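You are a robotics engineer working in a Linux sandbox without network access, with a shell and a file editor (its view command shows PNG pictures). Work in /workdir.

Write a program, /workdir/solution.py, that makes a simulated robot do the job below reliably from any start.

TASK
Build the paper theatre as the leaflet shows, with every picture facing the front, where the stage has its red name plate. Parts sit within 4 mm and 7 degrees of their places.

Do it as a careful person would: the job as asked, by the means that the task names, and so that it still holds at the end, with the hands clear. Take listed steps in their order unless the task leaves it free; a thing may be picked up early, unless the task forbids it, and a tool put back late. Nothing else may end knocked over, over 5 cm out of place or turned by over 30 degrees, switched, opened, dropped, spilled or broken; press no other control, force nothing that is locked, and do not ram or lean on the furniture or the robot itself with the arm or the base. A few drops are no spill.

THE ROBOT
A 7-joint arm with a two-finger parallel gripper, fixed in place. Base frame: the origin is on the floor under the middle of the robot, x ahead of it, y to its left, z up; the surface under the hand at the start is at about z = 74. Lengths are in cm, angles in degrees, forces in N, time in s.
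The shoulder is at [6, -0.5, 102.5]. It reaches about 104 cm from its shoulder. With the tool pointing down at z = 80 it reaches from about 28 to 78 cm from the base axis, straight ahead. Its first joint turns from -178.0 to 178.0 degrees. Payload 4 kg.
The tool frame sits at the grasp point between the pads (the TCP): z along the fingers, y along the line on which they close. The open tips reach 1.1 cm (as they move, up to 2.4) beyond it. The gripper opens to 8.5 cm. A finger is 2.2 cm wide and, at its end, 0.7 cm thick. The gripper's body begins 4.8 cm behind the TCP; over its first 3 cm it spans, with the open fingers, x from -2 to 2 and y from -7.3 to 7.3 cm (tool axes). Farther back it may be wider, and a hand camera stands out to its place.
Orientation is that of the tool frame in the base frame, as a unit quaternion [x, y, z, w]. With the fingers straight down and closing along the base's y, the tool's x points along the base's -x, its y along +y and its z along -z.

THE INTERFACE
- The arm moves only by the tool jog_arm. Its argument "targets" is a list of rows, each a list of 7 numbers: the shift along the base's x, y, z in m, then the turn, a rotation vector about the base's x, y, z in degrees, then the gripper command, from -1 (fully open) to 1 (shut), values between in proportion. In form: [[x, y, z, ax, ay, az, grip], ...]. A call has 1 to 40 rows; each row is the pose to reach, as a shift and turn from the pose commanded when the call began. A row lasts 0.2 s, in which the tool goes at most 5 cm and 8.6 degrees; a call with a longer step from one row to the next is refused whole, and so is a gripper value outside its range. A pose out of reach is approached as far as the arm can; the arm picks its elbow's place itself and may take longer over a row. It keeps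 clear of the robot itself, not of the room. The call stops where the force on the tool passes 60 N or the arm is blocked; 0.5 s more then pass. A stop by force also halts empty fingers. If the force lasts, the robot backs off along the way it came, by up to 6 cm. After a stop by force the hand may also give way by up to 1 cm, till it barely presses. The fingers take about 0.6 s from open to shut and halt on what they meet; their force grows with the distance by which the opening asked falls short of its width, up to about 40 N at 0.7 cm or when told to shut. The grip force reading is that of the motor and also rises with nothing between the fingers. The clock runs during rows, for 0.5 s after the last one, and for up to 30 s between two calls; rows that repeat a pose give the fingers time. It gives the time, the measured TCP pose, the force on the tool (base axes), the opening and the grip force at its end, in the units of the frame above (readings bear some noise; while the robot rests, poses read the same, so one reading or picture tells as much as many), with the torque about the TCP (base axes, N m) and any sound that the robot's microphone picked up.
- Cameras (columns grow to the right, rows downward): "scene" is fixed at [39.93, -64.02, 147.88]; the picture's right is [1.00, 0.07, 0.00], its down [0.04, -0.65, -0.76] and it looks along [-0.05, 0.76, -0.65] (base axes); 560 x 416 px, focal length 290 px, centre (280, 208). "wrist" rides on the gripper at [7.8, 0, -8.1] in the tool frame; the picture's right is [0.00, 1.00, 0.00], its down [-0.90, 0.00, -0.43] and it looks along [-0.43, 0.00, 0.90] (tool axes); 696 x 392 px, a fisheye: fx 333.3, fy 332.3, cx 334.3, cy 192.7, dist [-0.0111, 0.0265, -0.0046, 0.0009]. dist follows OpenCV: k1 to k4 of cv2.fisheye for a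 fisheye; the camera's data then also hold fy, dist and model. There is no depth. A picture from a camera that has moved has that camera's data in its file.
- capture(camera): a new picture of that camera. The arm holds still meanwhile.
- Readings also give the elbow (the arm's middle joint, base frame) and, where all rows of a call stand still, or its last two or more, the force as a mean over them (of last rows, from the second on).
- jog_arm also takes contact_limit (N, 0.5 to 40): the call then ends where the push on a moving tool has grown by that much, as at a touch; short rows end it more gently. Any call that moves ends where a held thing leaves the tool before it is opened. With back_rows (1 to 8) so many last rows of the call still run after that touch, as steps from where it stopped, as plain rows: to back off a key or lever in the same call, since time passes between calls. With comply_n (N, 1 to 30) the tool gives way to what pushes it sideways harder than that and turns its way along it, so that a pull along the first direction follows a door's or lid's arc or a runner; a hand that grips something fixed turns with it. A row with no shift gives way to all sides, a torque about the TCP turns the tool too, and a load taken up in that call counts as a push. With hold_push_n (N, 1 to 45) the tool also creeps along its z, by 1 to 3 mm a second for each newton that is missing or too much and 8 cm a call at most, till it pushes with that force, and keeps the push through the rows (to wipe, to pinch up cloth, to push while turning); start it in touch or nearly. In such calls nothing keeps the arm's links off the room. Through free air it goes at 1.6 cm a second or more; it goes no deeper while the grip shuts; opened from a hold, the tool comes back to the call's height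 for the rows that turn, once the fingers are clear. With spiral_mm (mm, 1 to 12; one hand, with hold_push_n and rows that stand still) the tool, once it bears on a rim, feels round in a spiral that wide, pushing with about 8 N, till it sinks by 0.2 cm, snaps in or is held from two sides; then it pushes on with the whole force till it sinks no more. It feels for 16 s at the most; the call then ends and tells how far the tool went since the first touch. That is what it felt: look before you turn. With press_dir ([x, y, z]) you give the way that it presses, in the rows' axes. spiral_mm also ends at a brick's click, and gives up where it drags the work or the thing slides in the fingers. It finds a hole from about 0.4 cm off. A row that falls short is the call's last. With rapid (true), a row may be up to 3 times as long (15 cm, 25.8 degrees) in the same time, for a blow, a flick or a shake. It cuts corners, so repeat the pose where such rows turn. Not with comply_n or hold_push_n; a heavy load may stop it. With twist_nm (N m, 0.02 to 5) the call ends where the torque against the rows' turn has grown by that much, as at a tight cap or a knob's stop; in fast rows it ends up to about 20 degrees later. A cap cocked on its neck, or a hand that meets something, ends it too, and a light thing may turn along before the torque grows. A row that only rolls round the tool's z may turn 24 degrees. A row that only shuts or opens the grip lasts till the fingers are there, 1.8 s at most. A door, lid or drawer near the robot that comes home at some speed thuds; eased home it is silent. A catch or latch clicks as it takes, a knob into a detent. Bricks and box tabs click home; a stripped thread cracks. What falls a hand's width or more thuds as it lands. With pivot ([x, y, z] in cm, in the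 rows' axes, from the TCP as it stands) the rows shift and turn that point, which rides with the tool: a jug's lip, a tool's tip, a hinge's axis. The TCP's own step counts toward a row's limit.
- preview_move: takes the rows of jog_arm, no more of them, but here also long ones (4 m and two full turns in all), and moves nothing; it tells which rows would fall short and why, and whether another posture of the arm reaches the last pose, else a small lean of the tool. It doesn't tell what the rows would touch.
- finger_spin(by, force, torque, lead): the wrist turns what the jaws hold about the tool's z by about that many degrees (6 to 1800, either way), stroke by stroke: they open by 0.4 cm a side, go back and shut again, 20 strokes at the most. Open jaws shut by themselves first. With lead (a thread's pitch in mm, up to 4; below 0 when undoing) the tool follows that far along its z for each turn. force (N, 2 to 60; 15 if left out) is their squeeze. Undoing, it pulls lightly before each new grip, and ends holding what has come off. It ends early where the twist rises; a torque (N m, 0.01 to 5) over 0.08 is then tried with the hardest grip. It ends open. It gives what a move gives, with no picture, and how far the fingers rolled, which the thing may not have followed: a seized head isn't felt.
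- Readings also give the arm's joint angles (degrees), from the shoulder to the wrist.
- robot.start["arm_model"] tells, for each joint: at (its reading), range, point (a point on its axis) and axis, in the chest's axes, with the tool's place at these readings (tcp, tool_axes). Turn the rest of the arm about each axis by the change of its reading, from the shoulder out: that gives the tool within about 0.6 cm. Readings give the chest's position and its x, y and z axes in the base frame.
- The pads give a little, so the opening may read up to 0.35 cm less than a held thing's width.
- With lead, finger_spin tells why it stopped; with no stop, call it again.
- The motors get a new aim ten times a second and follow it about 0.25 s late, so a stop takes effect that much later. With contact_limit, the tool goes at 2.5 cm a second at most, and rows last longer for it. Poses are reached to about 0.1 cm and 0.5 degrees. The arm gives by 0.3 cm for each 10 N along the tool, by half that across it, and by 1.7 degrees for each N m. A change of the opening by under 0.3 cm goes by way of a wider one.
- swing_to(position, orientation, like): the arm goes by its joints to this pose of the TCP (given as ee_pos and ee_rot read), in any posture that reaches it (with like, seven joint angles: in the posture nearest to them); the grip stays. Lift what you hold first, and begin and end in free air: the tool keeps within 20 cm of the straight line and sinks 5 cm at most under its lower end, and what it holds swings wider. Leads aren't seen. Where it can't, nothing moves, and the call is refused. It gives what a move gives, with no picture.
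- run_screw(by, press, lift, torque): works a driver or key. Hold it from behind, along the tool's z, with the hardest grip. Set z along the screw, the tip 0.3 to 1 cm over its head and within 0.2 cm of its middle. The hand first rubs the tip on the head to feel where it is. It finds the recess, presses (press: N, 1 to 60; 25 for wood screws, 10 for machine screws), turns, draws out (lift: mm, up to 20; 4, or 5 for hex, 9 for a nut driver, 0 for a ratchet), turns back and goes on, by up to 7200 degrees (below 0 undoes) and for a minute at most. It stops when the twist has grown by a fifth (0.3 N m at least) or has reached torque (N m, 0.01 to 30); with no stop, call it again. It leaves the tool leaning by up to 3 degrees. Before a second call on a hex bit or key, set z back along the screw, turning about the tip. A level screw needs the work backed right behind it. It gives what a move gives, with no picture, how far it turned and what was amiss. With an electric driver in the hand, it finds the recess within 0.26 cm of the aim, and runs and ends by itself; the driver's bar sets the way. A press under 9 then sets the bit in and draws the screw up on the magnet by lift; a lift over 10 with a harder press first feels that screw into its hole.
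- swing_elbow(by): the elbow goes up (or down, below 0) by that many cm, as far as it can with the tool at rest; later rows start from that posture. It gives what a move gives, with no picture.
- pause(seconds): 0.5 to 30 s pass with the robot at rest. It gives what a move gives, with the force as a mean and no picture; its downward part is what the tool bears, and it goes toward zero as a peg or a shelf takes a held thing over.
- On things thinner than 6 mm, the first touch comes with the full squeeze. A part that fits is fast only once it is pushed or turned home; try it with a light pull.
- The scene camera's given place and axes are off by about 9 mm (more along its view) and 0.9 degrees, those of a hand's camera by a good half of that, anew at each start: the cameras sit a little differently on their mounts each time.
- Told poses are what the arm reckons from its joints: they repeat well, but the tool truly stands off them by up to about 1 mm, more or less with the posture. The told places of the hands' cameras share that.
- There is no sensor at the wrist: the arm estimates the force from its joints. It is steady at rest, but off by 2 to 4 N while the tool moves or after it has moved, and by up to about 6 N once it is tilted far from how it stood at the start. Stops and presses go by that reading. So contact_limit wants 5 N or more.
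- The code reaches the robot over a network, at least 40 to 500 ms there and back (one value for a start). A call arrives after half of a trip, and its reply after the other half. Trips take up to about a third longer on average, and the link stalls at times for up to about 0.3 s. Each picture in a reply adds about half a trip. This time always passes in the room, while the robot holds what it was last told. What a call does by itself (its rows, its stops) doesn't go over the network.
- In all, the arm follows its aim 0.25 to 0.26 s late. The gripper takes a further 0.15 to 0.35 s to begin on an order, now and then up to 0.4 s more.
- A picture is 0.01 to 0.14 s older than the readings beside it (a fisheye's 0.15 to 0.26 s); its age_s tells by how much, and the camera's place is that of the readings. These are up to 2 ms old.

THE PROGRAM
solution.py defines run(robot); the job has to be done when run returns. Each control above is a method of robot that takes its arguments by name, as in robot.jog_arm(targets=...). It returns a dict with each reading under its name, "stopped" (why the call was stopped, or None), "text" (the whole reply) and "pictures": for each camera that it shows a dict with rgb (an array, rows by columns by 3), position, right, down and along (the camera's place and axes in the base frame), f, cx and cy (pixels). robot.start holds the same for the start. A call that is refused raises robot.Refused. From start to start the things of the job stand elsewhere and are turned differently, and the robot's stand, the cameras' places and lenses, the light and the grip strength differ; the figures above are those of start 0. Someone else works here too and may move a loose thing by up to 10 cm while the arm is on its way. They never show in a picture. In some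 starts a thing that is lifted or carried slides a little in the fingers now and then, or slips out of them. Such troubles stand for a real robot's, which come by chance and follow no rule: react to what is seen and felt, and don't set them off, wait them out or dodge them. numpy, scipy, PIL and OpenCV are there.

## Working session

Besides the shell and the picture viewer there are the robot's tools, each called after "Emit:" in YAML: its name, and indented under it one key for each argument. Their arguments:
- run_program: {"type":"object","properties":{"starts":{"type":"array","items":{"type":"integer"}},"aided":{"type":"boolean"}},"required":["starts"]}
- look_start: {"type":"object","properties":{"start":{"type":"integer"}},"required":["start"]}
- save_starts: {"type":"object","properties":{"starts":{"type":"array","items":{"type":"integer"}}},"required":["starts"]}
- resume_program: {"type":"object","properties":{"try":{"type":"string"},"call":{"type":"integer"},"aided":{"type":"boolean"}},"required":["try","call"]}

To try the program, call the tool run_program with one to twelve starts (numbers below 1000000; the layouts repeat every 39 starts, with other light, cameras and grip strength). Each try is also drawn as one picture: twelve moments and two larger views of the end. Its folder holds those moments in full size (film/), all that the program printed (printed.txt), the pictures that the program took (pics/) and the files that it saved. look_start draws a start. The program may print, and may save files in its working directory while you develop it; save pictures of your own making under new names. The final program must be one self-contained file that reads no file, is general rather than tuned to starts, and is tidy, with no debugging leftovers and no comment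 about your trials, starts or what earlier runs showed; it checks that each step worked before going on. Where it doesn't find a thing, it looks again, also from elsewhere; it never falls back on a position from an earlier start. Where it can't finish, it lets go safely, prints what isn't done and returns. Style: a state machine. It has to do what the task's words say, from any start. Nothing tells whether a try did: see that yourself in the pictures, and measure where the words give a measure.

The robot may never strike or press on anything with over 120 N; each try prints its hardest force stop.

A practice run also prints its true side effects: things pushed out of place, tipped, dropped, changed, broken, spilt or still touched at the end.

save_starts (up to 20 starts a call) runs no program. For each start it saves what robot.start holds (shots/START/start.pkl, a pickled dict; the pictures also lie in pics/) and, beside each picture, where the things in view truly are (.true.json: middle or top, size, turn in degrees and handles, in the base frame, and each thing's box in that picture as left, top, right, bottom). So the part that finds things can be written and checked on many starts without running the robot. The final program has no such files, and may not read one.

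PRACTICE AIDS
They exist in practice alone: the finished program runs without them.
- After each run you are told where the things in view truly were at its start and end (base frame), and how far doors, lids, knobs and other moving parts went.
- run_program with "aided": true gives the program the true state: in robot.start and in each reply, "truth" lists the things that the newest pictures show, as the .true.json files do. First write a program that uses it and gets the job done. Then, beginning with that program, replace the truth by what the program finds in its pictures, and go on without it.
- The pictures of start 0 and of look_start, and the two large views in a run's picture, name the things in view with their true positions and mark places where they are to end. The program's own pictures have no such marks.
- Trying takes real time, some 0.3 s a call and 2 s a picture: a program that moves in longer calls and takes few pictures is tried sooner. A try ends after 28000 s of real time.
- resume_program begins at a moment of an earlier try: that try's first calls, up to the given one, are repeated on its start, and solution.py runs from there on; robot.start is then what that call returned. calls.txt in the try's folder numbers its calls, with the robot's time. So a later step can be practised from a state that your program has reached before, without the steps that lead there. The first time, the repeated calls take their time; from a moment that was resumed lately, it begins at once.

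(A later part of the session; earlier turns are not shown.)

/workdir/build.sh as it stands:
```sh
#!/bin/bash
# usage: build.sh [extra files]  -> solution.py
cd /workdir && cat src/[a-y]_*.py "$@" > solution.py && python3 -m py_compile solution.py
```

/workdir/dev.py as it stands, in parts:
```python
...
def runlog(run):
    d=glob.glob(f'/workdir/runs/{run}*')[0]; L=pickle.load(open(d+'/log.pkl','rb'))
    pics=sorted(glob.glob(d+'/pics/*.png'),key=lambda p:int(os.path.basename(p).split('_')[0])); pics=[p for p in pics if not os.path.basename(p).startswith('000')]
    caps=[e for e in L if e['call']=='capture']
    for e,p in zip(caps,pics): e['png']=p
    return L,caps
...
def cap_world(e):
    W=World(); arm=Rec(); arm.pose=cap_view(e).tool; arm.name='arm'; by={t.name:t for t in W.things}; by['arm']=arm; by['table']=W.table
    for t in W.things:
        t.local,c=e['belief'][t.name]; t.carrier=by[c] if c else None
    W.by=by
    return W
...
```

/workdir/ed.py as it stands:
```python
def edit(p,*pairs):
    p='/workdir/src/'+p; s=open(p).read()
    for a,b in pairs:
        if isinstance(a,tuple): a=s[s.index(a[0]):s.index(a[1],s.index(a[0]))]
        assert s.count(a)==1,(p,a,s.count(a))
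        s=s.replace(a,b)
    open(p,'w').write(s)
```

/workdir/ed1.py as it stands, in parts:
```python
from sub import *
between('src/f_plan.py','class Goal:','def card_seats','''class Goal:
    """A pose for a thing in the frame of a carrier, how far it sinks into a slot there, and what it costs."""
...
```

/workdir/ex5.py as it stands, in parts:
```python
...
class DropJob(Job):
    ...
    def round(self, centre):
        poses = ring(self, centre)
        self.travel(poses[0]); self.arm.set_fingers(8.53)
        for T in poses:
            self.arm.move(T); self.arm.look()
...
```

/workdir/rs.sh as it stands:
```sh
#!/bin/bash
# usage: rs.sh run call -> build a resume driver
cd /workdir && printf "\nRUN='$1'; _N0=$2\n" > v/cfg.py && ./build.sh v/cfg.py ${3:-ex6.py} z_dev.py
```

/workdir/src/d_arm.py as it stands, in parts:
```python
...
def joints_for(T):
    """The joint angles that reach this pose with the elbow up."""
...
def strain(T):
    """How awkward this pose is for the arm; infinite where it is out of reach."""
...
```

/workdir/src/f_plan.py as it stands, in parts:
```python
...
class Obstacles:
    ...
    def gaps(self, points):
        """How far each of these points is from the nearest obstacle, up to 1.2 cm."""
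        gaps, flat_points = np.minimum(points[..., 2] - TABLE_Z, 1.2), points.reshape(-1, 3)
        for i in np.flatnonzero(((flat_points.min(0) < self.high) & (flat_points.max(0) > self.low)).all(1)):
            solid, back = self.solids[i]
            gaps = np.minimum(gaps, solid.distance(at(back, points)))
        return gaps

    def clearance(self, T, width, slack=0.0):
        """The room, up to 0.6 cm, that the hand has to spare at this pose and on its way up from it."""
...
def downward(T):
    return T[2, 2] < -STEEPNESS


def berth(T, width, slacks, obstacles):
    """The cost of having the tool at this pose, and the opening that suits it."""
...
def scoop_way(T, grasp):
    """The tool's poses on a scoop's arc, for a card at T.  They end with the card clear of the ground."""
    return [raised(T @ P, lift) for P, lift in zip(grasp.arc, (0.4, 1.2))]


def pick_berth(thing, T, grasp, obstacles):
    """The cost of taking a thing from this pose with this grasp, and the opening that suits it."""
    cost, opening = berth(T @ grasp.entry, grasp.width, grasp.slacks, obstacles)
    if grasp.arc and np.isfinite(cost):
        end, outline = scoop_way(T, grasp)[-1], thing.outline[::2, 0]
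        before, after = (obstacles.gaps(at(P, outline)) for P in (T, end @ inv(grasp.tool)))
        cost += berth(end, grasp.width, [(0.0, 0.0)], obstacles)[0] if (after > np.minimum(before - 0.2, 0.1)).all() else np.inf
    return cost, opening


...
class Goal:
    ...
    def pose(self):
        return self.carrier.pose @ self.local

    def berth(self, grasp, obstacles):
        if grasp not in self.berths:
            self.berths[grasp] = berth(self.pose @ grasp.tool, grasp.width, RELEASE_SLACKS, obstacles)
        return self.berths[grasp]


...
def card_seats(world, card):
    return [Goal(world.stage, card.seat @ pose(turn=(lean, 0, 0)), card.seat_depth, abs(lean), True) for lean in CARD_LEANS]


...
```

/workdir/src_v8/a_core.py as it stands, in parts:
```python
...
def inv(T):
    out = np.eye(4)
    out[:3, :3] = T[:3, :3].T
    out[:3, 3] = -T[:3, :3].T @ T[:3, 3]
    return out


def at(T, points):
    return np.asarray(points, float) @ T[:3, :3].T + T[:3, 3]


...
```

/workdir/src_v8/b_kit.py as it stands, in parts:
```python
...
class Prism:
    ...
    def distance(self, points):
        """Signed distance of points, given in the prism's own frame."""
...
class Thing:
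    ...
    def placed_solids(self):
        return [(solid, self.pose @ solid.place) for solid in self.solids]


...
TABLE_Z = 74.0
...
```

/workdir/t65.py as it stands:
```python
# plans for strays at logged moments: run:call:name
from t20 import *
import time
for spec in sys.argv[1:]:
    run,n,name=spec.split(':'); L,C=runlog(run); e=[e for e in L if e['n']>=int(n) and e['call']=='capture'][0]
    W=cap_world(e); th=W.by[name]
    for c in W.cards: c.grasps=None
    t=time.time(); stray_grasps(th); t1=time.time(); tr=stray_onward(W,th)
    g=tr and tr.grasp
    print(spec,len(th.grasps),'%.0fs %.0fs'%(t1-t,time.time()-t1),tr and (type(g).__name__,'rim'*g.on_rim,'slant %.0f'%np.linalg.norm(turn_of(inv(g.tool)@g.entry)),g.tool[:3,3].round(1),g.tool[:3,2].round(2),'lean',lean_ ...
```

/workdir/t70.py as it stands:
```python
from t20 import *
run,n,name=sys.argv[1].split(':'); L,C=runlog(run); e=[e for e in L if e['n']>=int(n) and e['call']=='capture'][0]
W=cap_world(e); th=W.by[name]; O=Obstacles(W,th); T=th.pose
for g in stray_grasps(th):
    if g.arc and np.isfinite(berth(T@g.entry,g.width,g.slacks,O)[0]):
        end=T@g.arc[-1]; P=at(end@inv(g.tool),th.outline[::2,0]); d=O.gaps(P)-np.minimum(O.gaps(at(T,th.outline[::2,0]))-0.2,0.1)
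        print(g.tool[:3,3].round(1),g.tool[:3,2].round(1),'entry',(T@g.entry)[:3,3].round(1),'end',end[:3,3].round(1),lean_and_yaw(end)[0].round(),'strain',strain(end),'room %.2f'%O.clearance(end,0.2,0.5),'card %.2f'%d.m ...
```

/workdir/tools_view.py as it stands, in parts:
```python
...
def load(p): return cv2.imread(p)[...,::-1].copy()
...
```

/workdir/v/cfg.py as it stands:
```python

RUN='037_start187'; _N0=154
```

Emit:
resume_program:
  try: "037_start187"
  call: 154
  aided: true

```text
start 187: the program ran to its end; ended at 391 s after 32 calls; force stops 0; side effects: none; picture: runs/038_start187/film.png
truly, at the start (base frame, cm): theatre stage middle [50.7, 9.7, 75.3], turned -84.0 degrees; fountain figure middle [49.1, 38.4, 78.2], turned -91.0 degrees; armchair figure middle [49.2, 44.8, 78.0], turned -91.0 degrees; flower urn figure middle [55.1, 38.4, 78.0], turned -91.0 degrees; dancer figure middle [55.2, 44.7, 78.7], turned -91.0 degrees; footlight strip middle [61.2, 41.4, 76.7], turned -91.0 degrees; garden backdrop middle [66.1, -16.0, 81.2], turned -90.0 degrees; tree wing middle [52.6, -10.9, 81.0], turned -90.0 degrees; tree wing middle [52.6, -21.1, 81.0], turned -90.0 degrees; column wing middle [45.8, -10.3, 81.0], turned -90.0 degrees; column wing middle [45.8, -21.7, 81.0], turned -90.0 degrees; stage arch middle [59.2, -16.0, 81.2], turned -90.0 degrees; roof beam middle [40.9, 40.9, 75.1], turned -171.0 degrees; roof beam middle [66.6, 7.2, 75.1], turned -2.0 degrees; roof crest middle [67.6, 37.1, 77.2], turned -91.0 degrees; scenery board middle [56.0, -16.0, 74.9], turned -90.0 degrees
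truly, at the end (base frame, cm): theatre stage middle [50.7, 9.7, 75.3], turned -84.0 degrees; fountain figure middle [54.9, 10.2, 78.7], turned -84.0 degrees; armchair figure middle [51.9, 12.4, 78.4], turned -84.0 degrees; flower urn figure middle [52.4, 7.3, 78.4], turned -84.0 degrees; dancer figure middle [49.2, 9.6, 79.2], turned -84.0 degrees; footlight strip middle [43.6, 9.0, 77.1], turned -84.0 degrees; garden backdrop middle [63.9, -0.9, 76.2], turned -61.0 degrees; tree wing middle [52.6, -10.9, 81.0], turned -90.0 degrees; tree wing middle [52.6, -21.1, 81.0], turned -90.0 degrees; column wing middle [45.8, -10.3, 81.0], turned -90.0 degrees; column wing middle [45.8, -21.7, 81.0], turned -90.0 degrees; stage arch middle [59.2, -16.0, 81.2], turned -90.0 degrees; roof beam middle [40.9, 40.9, 75.1], turned -171.0 degrees; roof beam middle [68.3, 8.0, 75.1], turned 21.0 degrees; roof crest middle [67.6, 37.1, 77.2], turned -91.0 degrees; scenery board middle [56.0, -16.0, 74.9], turned -90.0 degrees
FAIL no plan
The theatre is built.
clock 390.7 cpu 65 calls 32
```

```bash
cd /workdir; export OMP_NUM_THREADS=1 OPENBLAS_NUM_THREADS=1; cat >> t66.py <<'E'
byc={}
for g in th.grasps:
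    if downward(th.pose@g.entry):
        c=pick_berth(th,th.pose,g,O)[0]
        if np.isfinite(c): byc[g]=c
goals=card_seats(W,th)
for g in sorted(byc,key=lambda g:byc[g]+g.cost)[:6]:
    T=goals[0].pose@g.tool
    print(g.tool[:3,3].round(1),g.tool[:3,2].round(1),'seat: down',downward(T),'strain %.1f'%strain(T),np.round(joints_for(T)),'room %.2f'%O.clearance(T,g.width,0.7))
E
timeout 400 python3 t66.py "037_start187:247:backdrop"
```

```text
[[ 0.48  0.26 -0.84 69.21]
 [-0.87  0.08 -0.48  2.15]
 [-0.06  0.96  0.27 74.41]
 [ 0.    0.    0.    1.  ]]
[(('face', 'flat'), 12579), (('scoop12', 'flat'), 3006), (('scoop24', 'flat'), 2610), (('scoop24', 'room'), 112), (('scoop24', 'strain'), 284), (('scoop35', 'flat'), 2347), (('scoop35', 'room'), 380), (('scoop35', 'strain'), 279), (('scoop45', 'arc'), 7), (('scoop45', 'flat'), 2067), (('scoop45', 'room'), 643), (('scoop45', 'strain'), 289)]
```

```bash
cd /workdir && export OMP_NUM_THREADS=1 OPENBLAS_NUM_THREADS=1; sed -i 's/end=T@g.arc\[-1\]/end=scoop_way(T,g)[-1]/' t70.py; timeout 200 python3 t70.py 037_start187:247:backdrop; python3 - <<'E'
from t20 import *
L,C=runlog('037_start187'); e=[e for e in L if e['n']>=247 and e['call']=='capture'][0]; W=cap_world(e)
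for p in ([72.7,-5.7,76.3],[72.6,-3.3,76.4]):
    print([(t.name,round(float(s.distance(at(inv(P),[p]))[0]),2)) for t in W.things if t.pose is not None for s,P in t.placed_solids() if s.distance(at(inv(P),[p]))[0]<0.5])
print(W.leaflet.pose.round(1))
E
```

```text
[-6.3 -0.  13.9] [-0.  0. -1.] entry [55.2  1.3 79.8] end [60.6  3.7 88.1] [24. 17.] strain 0.3711857005044383 room 0.60 card -0.42 [73.1 -6.6 76.4] [ -6.  31.   0. 108. -47.  26. -16.]
[-8.1 -0.  13.5] [-0.  0. -1.] entry [54.6  3.  79.7] end [59.8  5.4 87.9] [24. 17.] strain 0.5433663149905199 room 0.60 card -0.42 [73.1 -6.6 76.4] [ -4.  30.   0. 110. -49.  24. -16.]
[-10.5   0.    3.3] [0.9 0.  0.5] entry [61.7  9.5 77.2] end [65.5  4.6 92.6] [-12. -50.] strain inf room 0.60 card 0.42 [73.5 -8.1 79.3] [ 24.  72.   0.  24.  43. 114. -11.]
[-10.5  -0.    3.3] [0.9 0.  0.5] entry [61.7  9.5 77.2] end [65.5  4.6 92.6] [-12. -50.] strain inf room 0.60 card 0.42 [73.5 -8.1 79.3] [ 24.  72.   0.  24.  43. 114. 169.]
[-1.7  0.  13.6] [ 0.7  0.  -0.7] entry [57.5 -2.8 79.3] end [64.6 -3.3 89.4] [ 29. -15.] strain 0.509042195516673 room 0.60 card -0.36 [72.4 -6.9 75.4] [  7.  32.   0. 104.  48.  24.  30.]
[-2.6  0.  13.6] [ 0.7  0.  -0.7] entry [57.1 -2.  79.3] end [64.5 -2.5 89.9] [ 29. -15.] strain 0.42018776612874326 room 0.60 card -0.36 [72.4 -6.9 75.4] [  8.  32.   0. 103.  48.  25.  30.]
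[-3.5  0.  13.6] [ 0.7  0.  -0.7] entry [56.6 -1.3 79.4] end [64.3 -1.7 90.3] [ 29. -15.] strain 0.3383769744727468 room 0.60 card -0.36 [72.4 -6.9 75.4] [  9.  31.   0. 103.  47.  26.  30.]
[('leaflet', -0.7)]
[('leaflet', -0.11)]
[[-0.2  1.   0.  75.6]
 [-1.  -0.2 -0.  10.8]
 [-0.   0.   1.  74. ]
 [ 0.   0.   0.   1. ]]
```

```bash
cd /workdir && python3 - <<'E'
from ed import edit
edit('f_plan.py',
(('        end, outline = scoop_way(T, grasp)[-1]','    return cost, opening'),'''        end = scoop_way(T, grasp)[-1]
        outline = at(end @ inv(grasp.tool), thing.outline[::2, 0])
        free = np.where(outline[:, 2] > TABLE_Z + 3.5, obstacles.gaps(outline) > 0.15, outline[:, 2] > TABLE_Z)
        cost += berth(end, grasp.width, [(0.0, 0.0)], obstacles)[0] if free.all() else np.inf
'''))
E
export OMP_NUM_THREADS=1 OPENBLAS_NUM_THREADS=1; timeout 400 python3 t65.py "037_start187:247:backdrop" && ./rs.sh 037_start187 154 ex11.py
```

```text
037_start187:247:backdrop 24603 7s 5s ('Scoop', '', 'slant 45', array([-1.7,  0. , 13.6]), array([ 0.71,  0.  , -0.71]), 'lean', array([ 29., -15.]), 'stage', True, np.float64(16.4), np.float64(2.8))
```

Emit:
resume_program:
  try: "037_start187"
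  call: 154
  aided: true

```text
start 187: the program ran to its end; ended at 345 s after 17 calls; force stops 0; side effects: none; picture: runs/039_start187/film.png
truly, at the start (base frame, cm): theatre stage middle [50.7, 9.7, 75.3], turned -84.0 degrees; fountain figure middle [49.1, 38.4, 78.2], turned -91.0 degrees; armchair figure middle [49.2, 44.8, 78.0], turned -91.0 degrees; flower urn figure middle [55.1, 38.4, 78.0], turned -91.0 degrees; dancer figure middle [55.2, 44.7, 78.7], turned -91.0 degrees; footlight strip middle [61.2, 41.4, 76.7], turned -91.0 degrees; garden backdrop middle [66.1, -16.0, 81.2], turned -90.0 degrees; tree wing middle [52.6, -10.9, 81.0], turned -90.0 degrees; tree wing middle [52.6, -21.1, 81.0], turned -90.0 degrees; column wing middle [45.8, -10.3, 81.0], turned -90.0 degrees; column wing middle [45.8, -21.7, 81.0], turned -90.0 degrees; stage arch middle [59.2, -16.0, 81.2], turned -90.0 degrees; roof beam middle [40.9, 40.9, 75.1], turned -171.0 degrees; roof beam middle [66.6, 7.2, 75.1], turned -2.0 degrees; roof crest middle [67.6, 37.1, 77.2], turned -91.0 degrees; scenery board middle [56.0, -16.0, 74.9], turned -90.0 degrees
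truly, at the end (base frame, cm): theatre stage middle [50.7, 9.7, 75.3], turned -84.0 degrees; fountain figure middle [54.9, 10.2, 78.7], turned -84.0 degrees; armchair figure middle [51.9, 12.4, 78.4], turned -84.0 degrees; flower urn figure middle [52.4, 7.3, 78.4], turned -84.0 degrees; dancer figure middle [49.2, 9.6, 79.2], turned -84.0 degrees; footlight strip middle [43.6, 9.0, 77.1], turned -84.0 degrees; garden backdrop middle [57.9, 10.5, 81.6], turned -84.0 degrees; tree wing middle [52.6, -10.9, 81.0], turned -90.0 degrees; tree wing middle [52.6, -21.1, 81.0], turned -90.0 degrees; column wing middle [45.8, -10.3, 81.0], turned -90.0 degrees; column wing middle [45.8, -21.7, 81.0], turned -90.0 degrees; stage arch middle [59.2, -16.0, 81.2], turned -90.0 degrees; roof beam middle [40.9, 40.9, 75.1], turned -171.0 degrees; roof beam middle [66.6, 7.2, 75.1], turned -2.0 degrees; roof crest middle [67.6, 37.1, 77.2], turned -91.0 degrees; scenery board middle [56.0, -16.0, 74.9], turned -90.0 degrees
OK
The theatre is built.
clock 345.1 cpu 33 calls 17
```

```bash
cd /workdir; python3 - <<'E'
import pickle
for run in ('039_start187','038_start187'):
    L=pickle.load(open(f'runs/{run}/log.pkl','rb'))
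    print(run,[(e['n'],e['tag'][:4]) for e in L][:20])
    for e in [e for e in L if e['call']=='capture'][:2]: print(e['n'],e['state']['clock'],e['state']['ee_pos'],e['state']['width'],[(t['name'],t['centre'],t['tilt']) for t in e['truth'] if 'backdrop' in t['name'] or 'beam' in t['name']])
E
ls runs/039_start187 runs/038_start187; for r in 037 038 039; do echo $r; sed -n '153,157p' runs/${r}_start187/calls.txt | cut -c1-220; done; head -3 runs/039_start187/calls.txt | cut -c1-200
```

```text
039_start187 [(155, 'sear'), (156, 'sear'), (157, 'sear'), (158, 'sear'), (159, 'sear'), (160, 'sear'), (161, 'sear'), (162, 'sear'), (163, 'sear'), (164, 'sear'), (165, 'sear'), (166, 'sear'), (167, 'sear'), (168, 'sear'), (169, 'fini'), (170, 'fini'), (171, 'fini')]
158 295.6 [54.05, 8.67, 97.85] 8.52 [('garden backdrop', [57.9, 10.5, 81.6], 2), ('roof beam', [40.9, 40.9, 75.1], 0), ('roof beam', [66.6, 7.2, 75.1], 0)]
160 298.6 [58.19, 11.87, 97.86] 8.52 [('garden backdrop', [57.9, 10.5, 81.6], 2), ('roof beam', [40.9, 40.9, 75.1], 0), ('roof beam', [66.6, 7.2, 75.1], 0)]
038_start187 [(155, 'sear'), (156, 'sear'), (157, 'sear'), (158, 'sear'), (159, 'sear'), (160, 'sear'), (161, 'sear'), (162, 'sear'), (163, 'sear'), (164, 'sear'), (165, 'sear'), (166, 'sear'), (167, 'sear'), (168, 'sear'), (169, 'sear'), (170, 'sear'), (171, 'sear'), (172, 'sear'), (173, 'sear'), (174, 'sear')]
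158 294.6 [54.07, 8.67, 97.92] 8.52 [('garden backdrop', [63.9, -0.9, 76.2], 74), ('roof beam', [40.9, 40.9, 75.1], 0), ('roof beam', [68.3, 8.0, 75.1], 0)]
160 297.6 [58.19, 11.88, 97.89] 8.52 [('garden backdrop', [63.9, -0.9, 76.2], 74), ('roof beam', [40.9, 40.9, 75.1], 0), ('roof beam', [68.3, 8.0, 75.1], 0)]
runs/038_start187:
calls.txt
film
film.png
log.pkl
pics
printed.txt
solution.py

runs/039_start187:
calls.txt
film
film.png
log.pkl
pics
printed.txt
solution.py
037
153 282.2 s capture
154 285.9 s jog_arm
155 289.0 s jog_arm
156 290.7 s jog_arm
157 292.0 s jog_arm
038
153 282.2 s capture
154 285.9 s jog_arm
155 292.4 s jog_arm
156 293.3 s jog_arm
157 294.6 s jog_arm
039
153 282.2 s capture
154 285.9 s jog_arm
155 293.4 s jog_arm
156 294.2 s jog_arm
157 295.6 s jog_arm
1 6.2 s jog_arm
2 7.7 s jog_arm
3 9.4 s jog_arm
```

View /workdir/runs/039_start187/film.png

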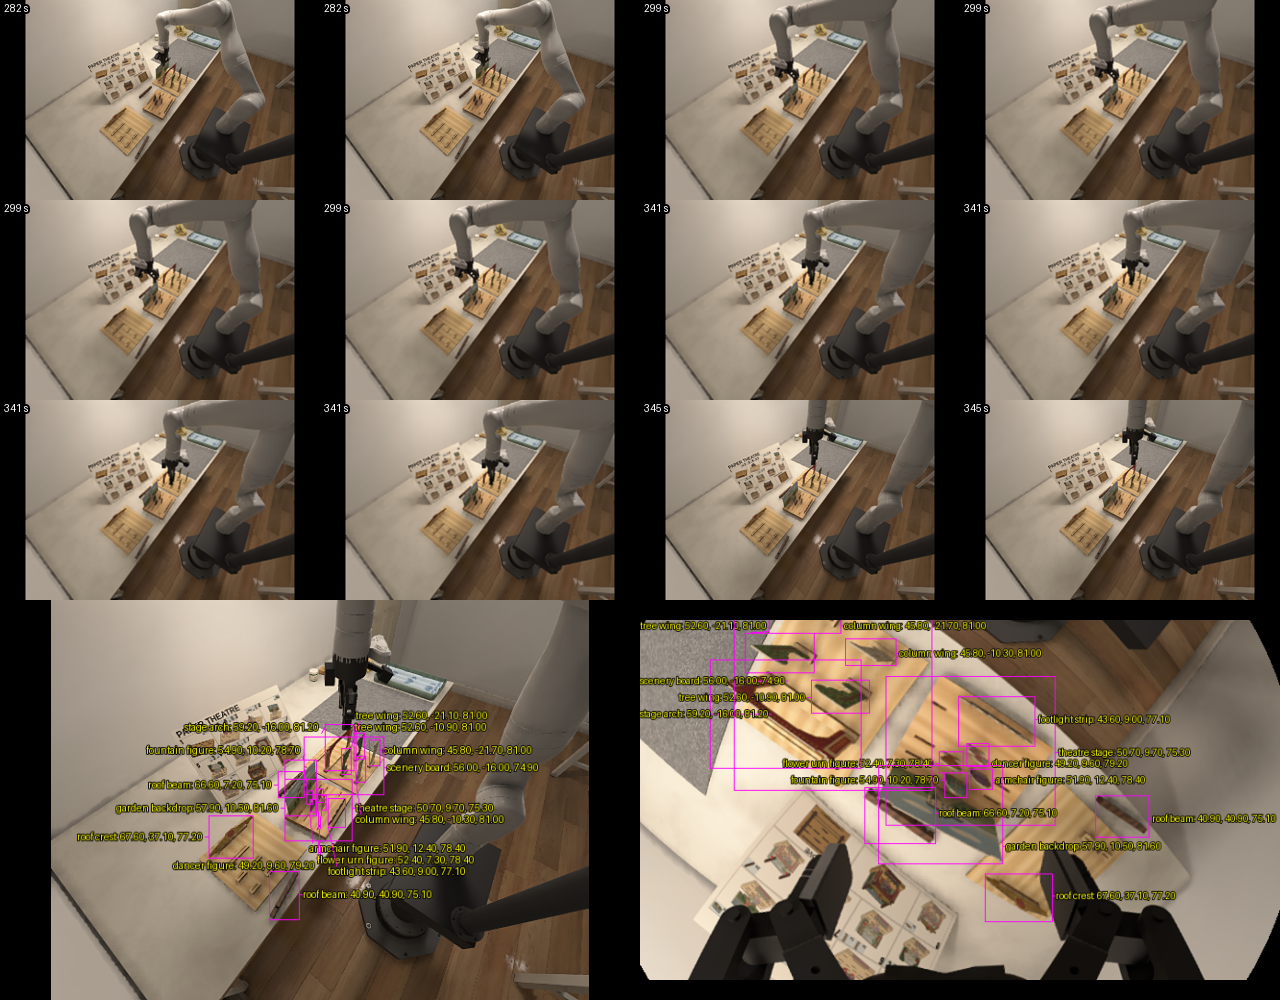

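```bash
cd /workdir; ./rs.sh 037_start187 168 ex11.py
```

```text
(no output)
```

Emit:
resume_program:
  try: "037_start187"
  call: 168
  aided: true

```text
start 187: the program ran to its end; ended at 491 s after 83 calls; force stops 0; side effects: none; picture: runs/040_start187/film.png
truly, at the start (base frame, cm): theatre stage middle [50.7, 9.7, 75.3], turned -84.0 degrees; fountain figure middle [49.1, 38.4, 78.2], turned -91.0 degrees; armchair figure middle [49.2, 44.8, 78.0], turned -91.0 degrees; flower urn figure middle [55.1, 38.4, 78.0], turned -91.0 degrees; dancer figure middle [55.2, 44.7, 78.7], turned -91.0 degrees; footlight strip middle [61.2, 41.4, 76.7], turned -91.0 degrees; garden backdrop middle [66.1, -16.0, 81.2], turned -90.0 degrees; tree wing middle [52.6, -10.9, 81.0], turned -90.0 degrees; tree wing middle [52.6, -21.1, 81.0], turned -90.0 degrees; column wing middle [45.8, -10.3, 81.0], turned -90.0 degrees; column wing middle [45.8, -21.7, 81.0], turned -90.0 degrees; stage arch middle [59.2, -16.0, 81.2], turned -90.0 degrees; roof beam middle [40.9, 40.9, 75.1], turned -171.0 degrees; roof beam middle [66.6, 7.2, 75.1], turned -2.0 degrees; roof crest middle [67.6, 37.1, 77.2], turned -91.0 degrees; scenery board middle [56.0, -16.0, 74.9], turned -90.0 degrees
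truly, at the end (base frame, cm): theatre stage middle [50.7, 9.7, 75.3], turned -84.0 degrees; fountain figure middle [55.0, 10.7, 79.0], turned -84.0 degrees; armchair figure middle [51.9, 13.3, 78.9], turned -83.0 degrees; flower urn figure middle [52.4, 7.3, 78.4], turned -84.0 degrees; dancer figure middle [49.1, 9.5, 79.2], turned -84.0 degrees; footlight strip middle [43.6, 9.0, 77.1], turned -84.0 degrees; garden backdrop middle [57.7, 10.5, 81.6], turned -84.0 degrees; tree wing middle [52.6, -10.9, 81.0], turned -90.0 degrees; tree wing middle [52.6, -21.1, 81.0], turned -90.0 degrees; column wing middle [45.8, -10.3, 81.0], turned -90.0 degrees; column wing middle [45.8, -21.7, 81.0], turned -90.0 degrees; stage arch middle [59.2, -16.0, 81.2], turned -90.0 degrees; roof beam middle [40.9, 40.9, 75.1], turned -171.0 degrees; roof beam middle [66.6, 7.2, 75.1], turned -2.0 degrees; roof crest middle [67.6, 37.1, 77.2], turned -91.0 degrees; scenery board middle [56.0, -16.0, 74.9], turned -90.0 degrees
{seat  c0}sOK
The theatre is built.
clock 490.5 cpu 63 calls 83
```

```bash
cd /workdir && ls && cat build.sh && wc -l src/* && ls runs | tail -20
```

```text
__pycache__
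auto.py
beams.pkl
build.sh
cal.pkl
cards_rect.pkl
dev.py
drops.py
ed.py
ed1.py
ed2.py
ed3.py
ed4.py
ex1.py
ex10.py
ex11.py
ex2.py
ex3.py
ex4.py
ex5.py
ex6.py
ex7.py
ex8.py
ex9.py
explib.py
geo.py
leaf.pkl
pics
rest.py
rings.py
rs.sh
runs
shots
solution.py
src
src_v1
src_v2
src_v3
src_v4
src_v5
src_v6
src_v7
src_v8
start0
strays.pkl
sub.py
t1.py
t10.py
t11.py
t12.py
t13.py
t14.py
t15.py
t16.py
t17.py
t18.py
t19.py
t2.py
t20.py
t21.py
t22.py
t23.py
t24.py
t25.py
t26.py
t27.py
t28.py
t29.py
t3.py
t30.py
t31.py
t32.py
t33.py
t34.py
t35.py
t36.py
t37.py
t38.py
t39.py
t4.py
t40.py
t41.py
t42.py
t43.py
t44.py
t45.py
t46.py
t47.py
t48.py
t49.py
t5.py
t50.py
t51.py
t52.py
t53.py
t54.py
t55.py
t56.py
t57.py
t58.py
t59.py
t6.py
t60.py
t61.py
t62.py
t63.py
t64.py
t65.py
t66.py
t67.py
t68.py
t69.py
t7.py
t70.py
t8.py
t9.py
t_cal.py
t_cards.py
t_hold.py
tools_view.py
v
z_dev.py
#!/bin/bash
# usage: build.sh [extra files]  -> solution.py
cd /workdir && cat src/[a-y]_*.py "$@" > solution.py && python3 -m py_compile solution.py
    65 src/a_core.py
   353 src/b_kit.py
   305 src/c_vision.py
   203 src/d_arm.py
   215 src/e_find.py
   252 src/e_stray.py
   336 src/f_plan.py
   148 src/f_stray.py
   597 src/g_job.py
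  2474 total
034_start173
034_start174
034_start175
034_start176
035_start177
035_start178
035_start179
035_start180
035_start181
035_start182
036_start179
037_start183
037_start184
037_start185
037_start186
037_start187
037_start188
038_start187
039_start187
040_start187
```

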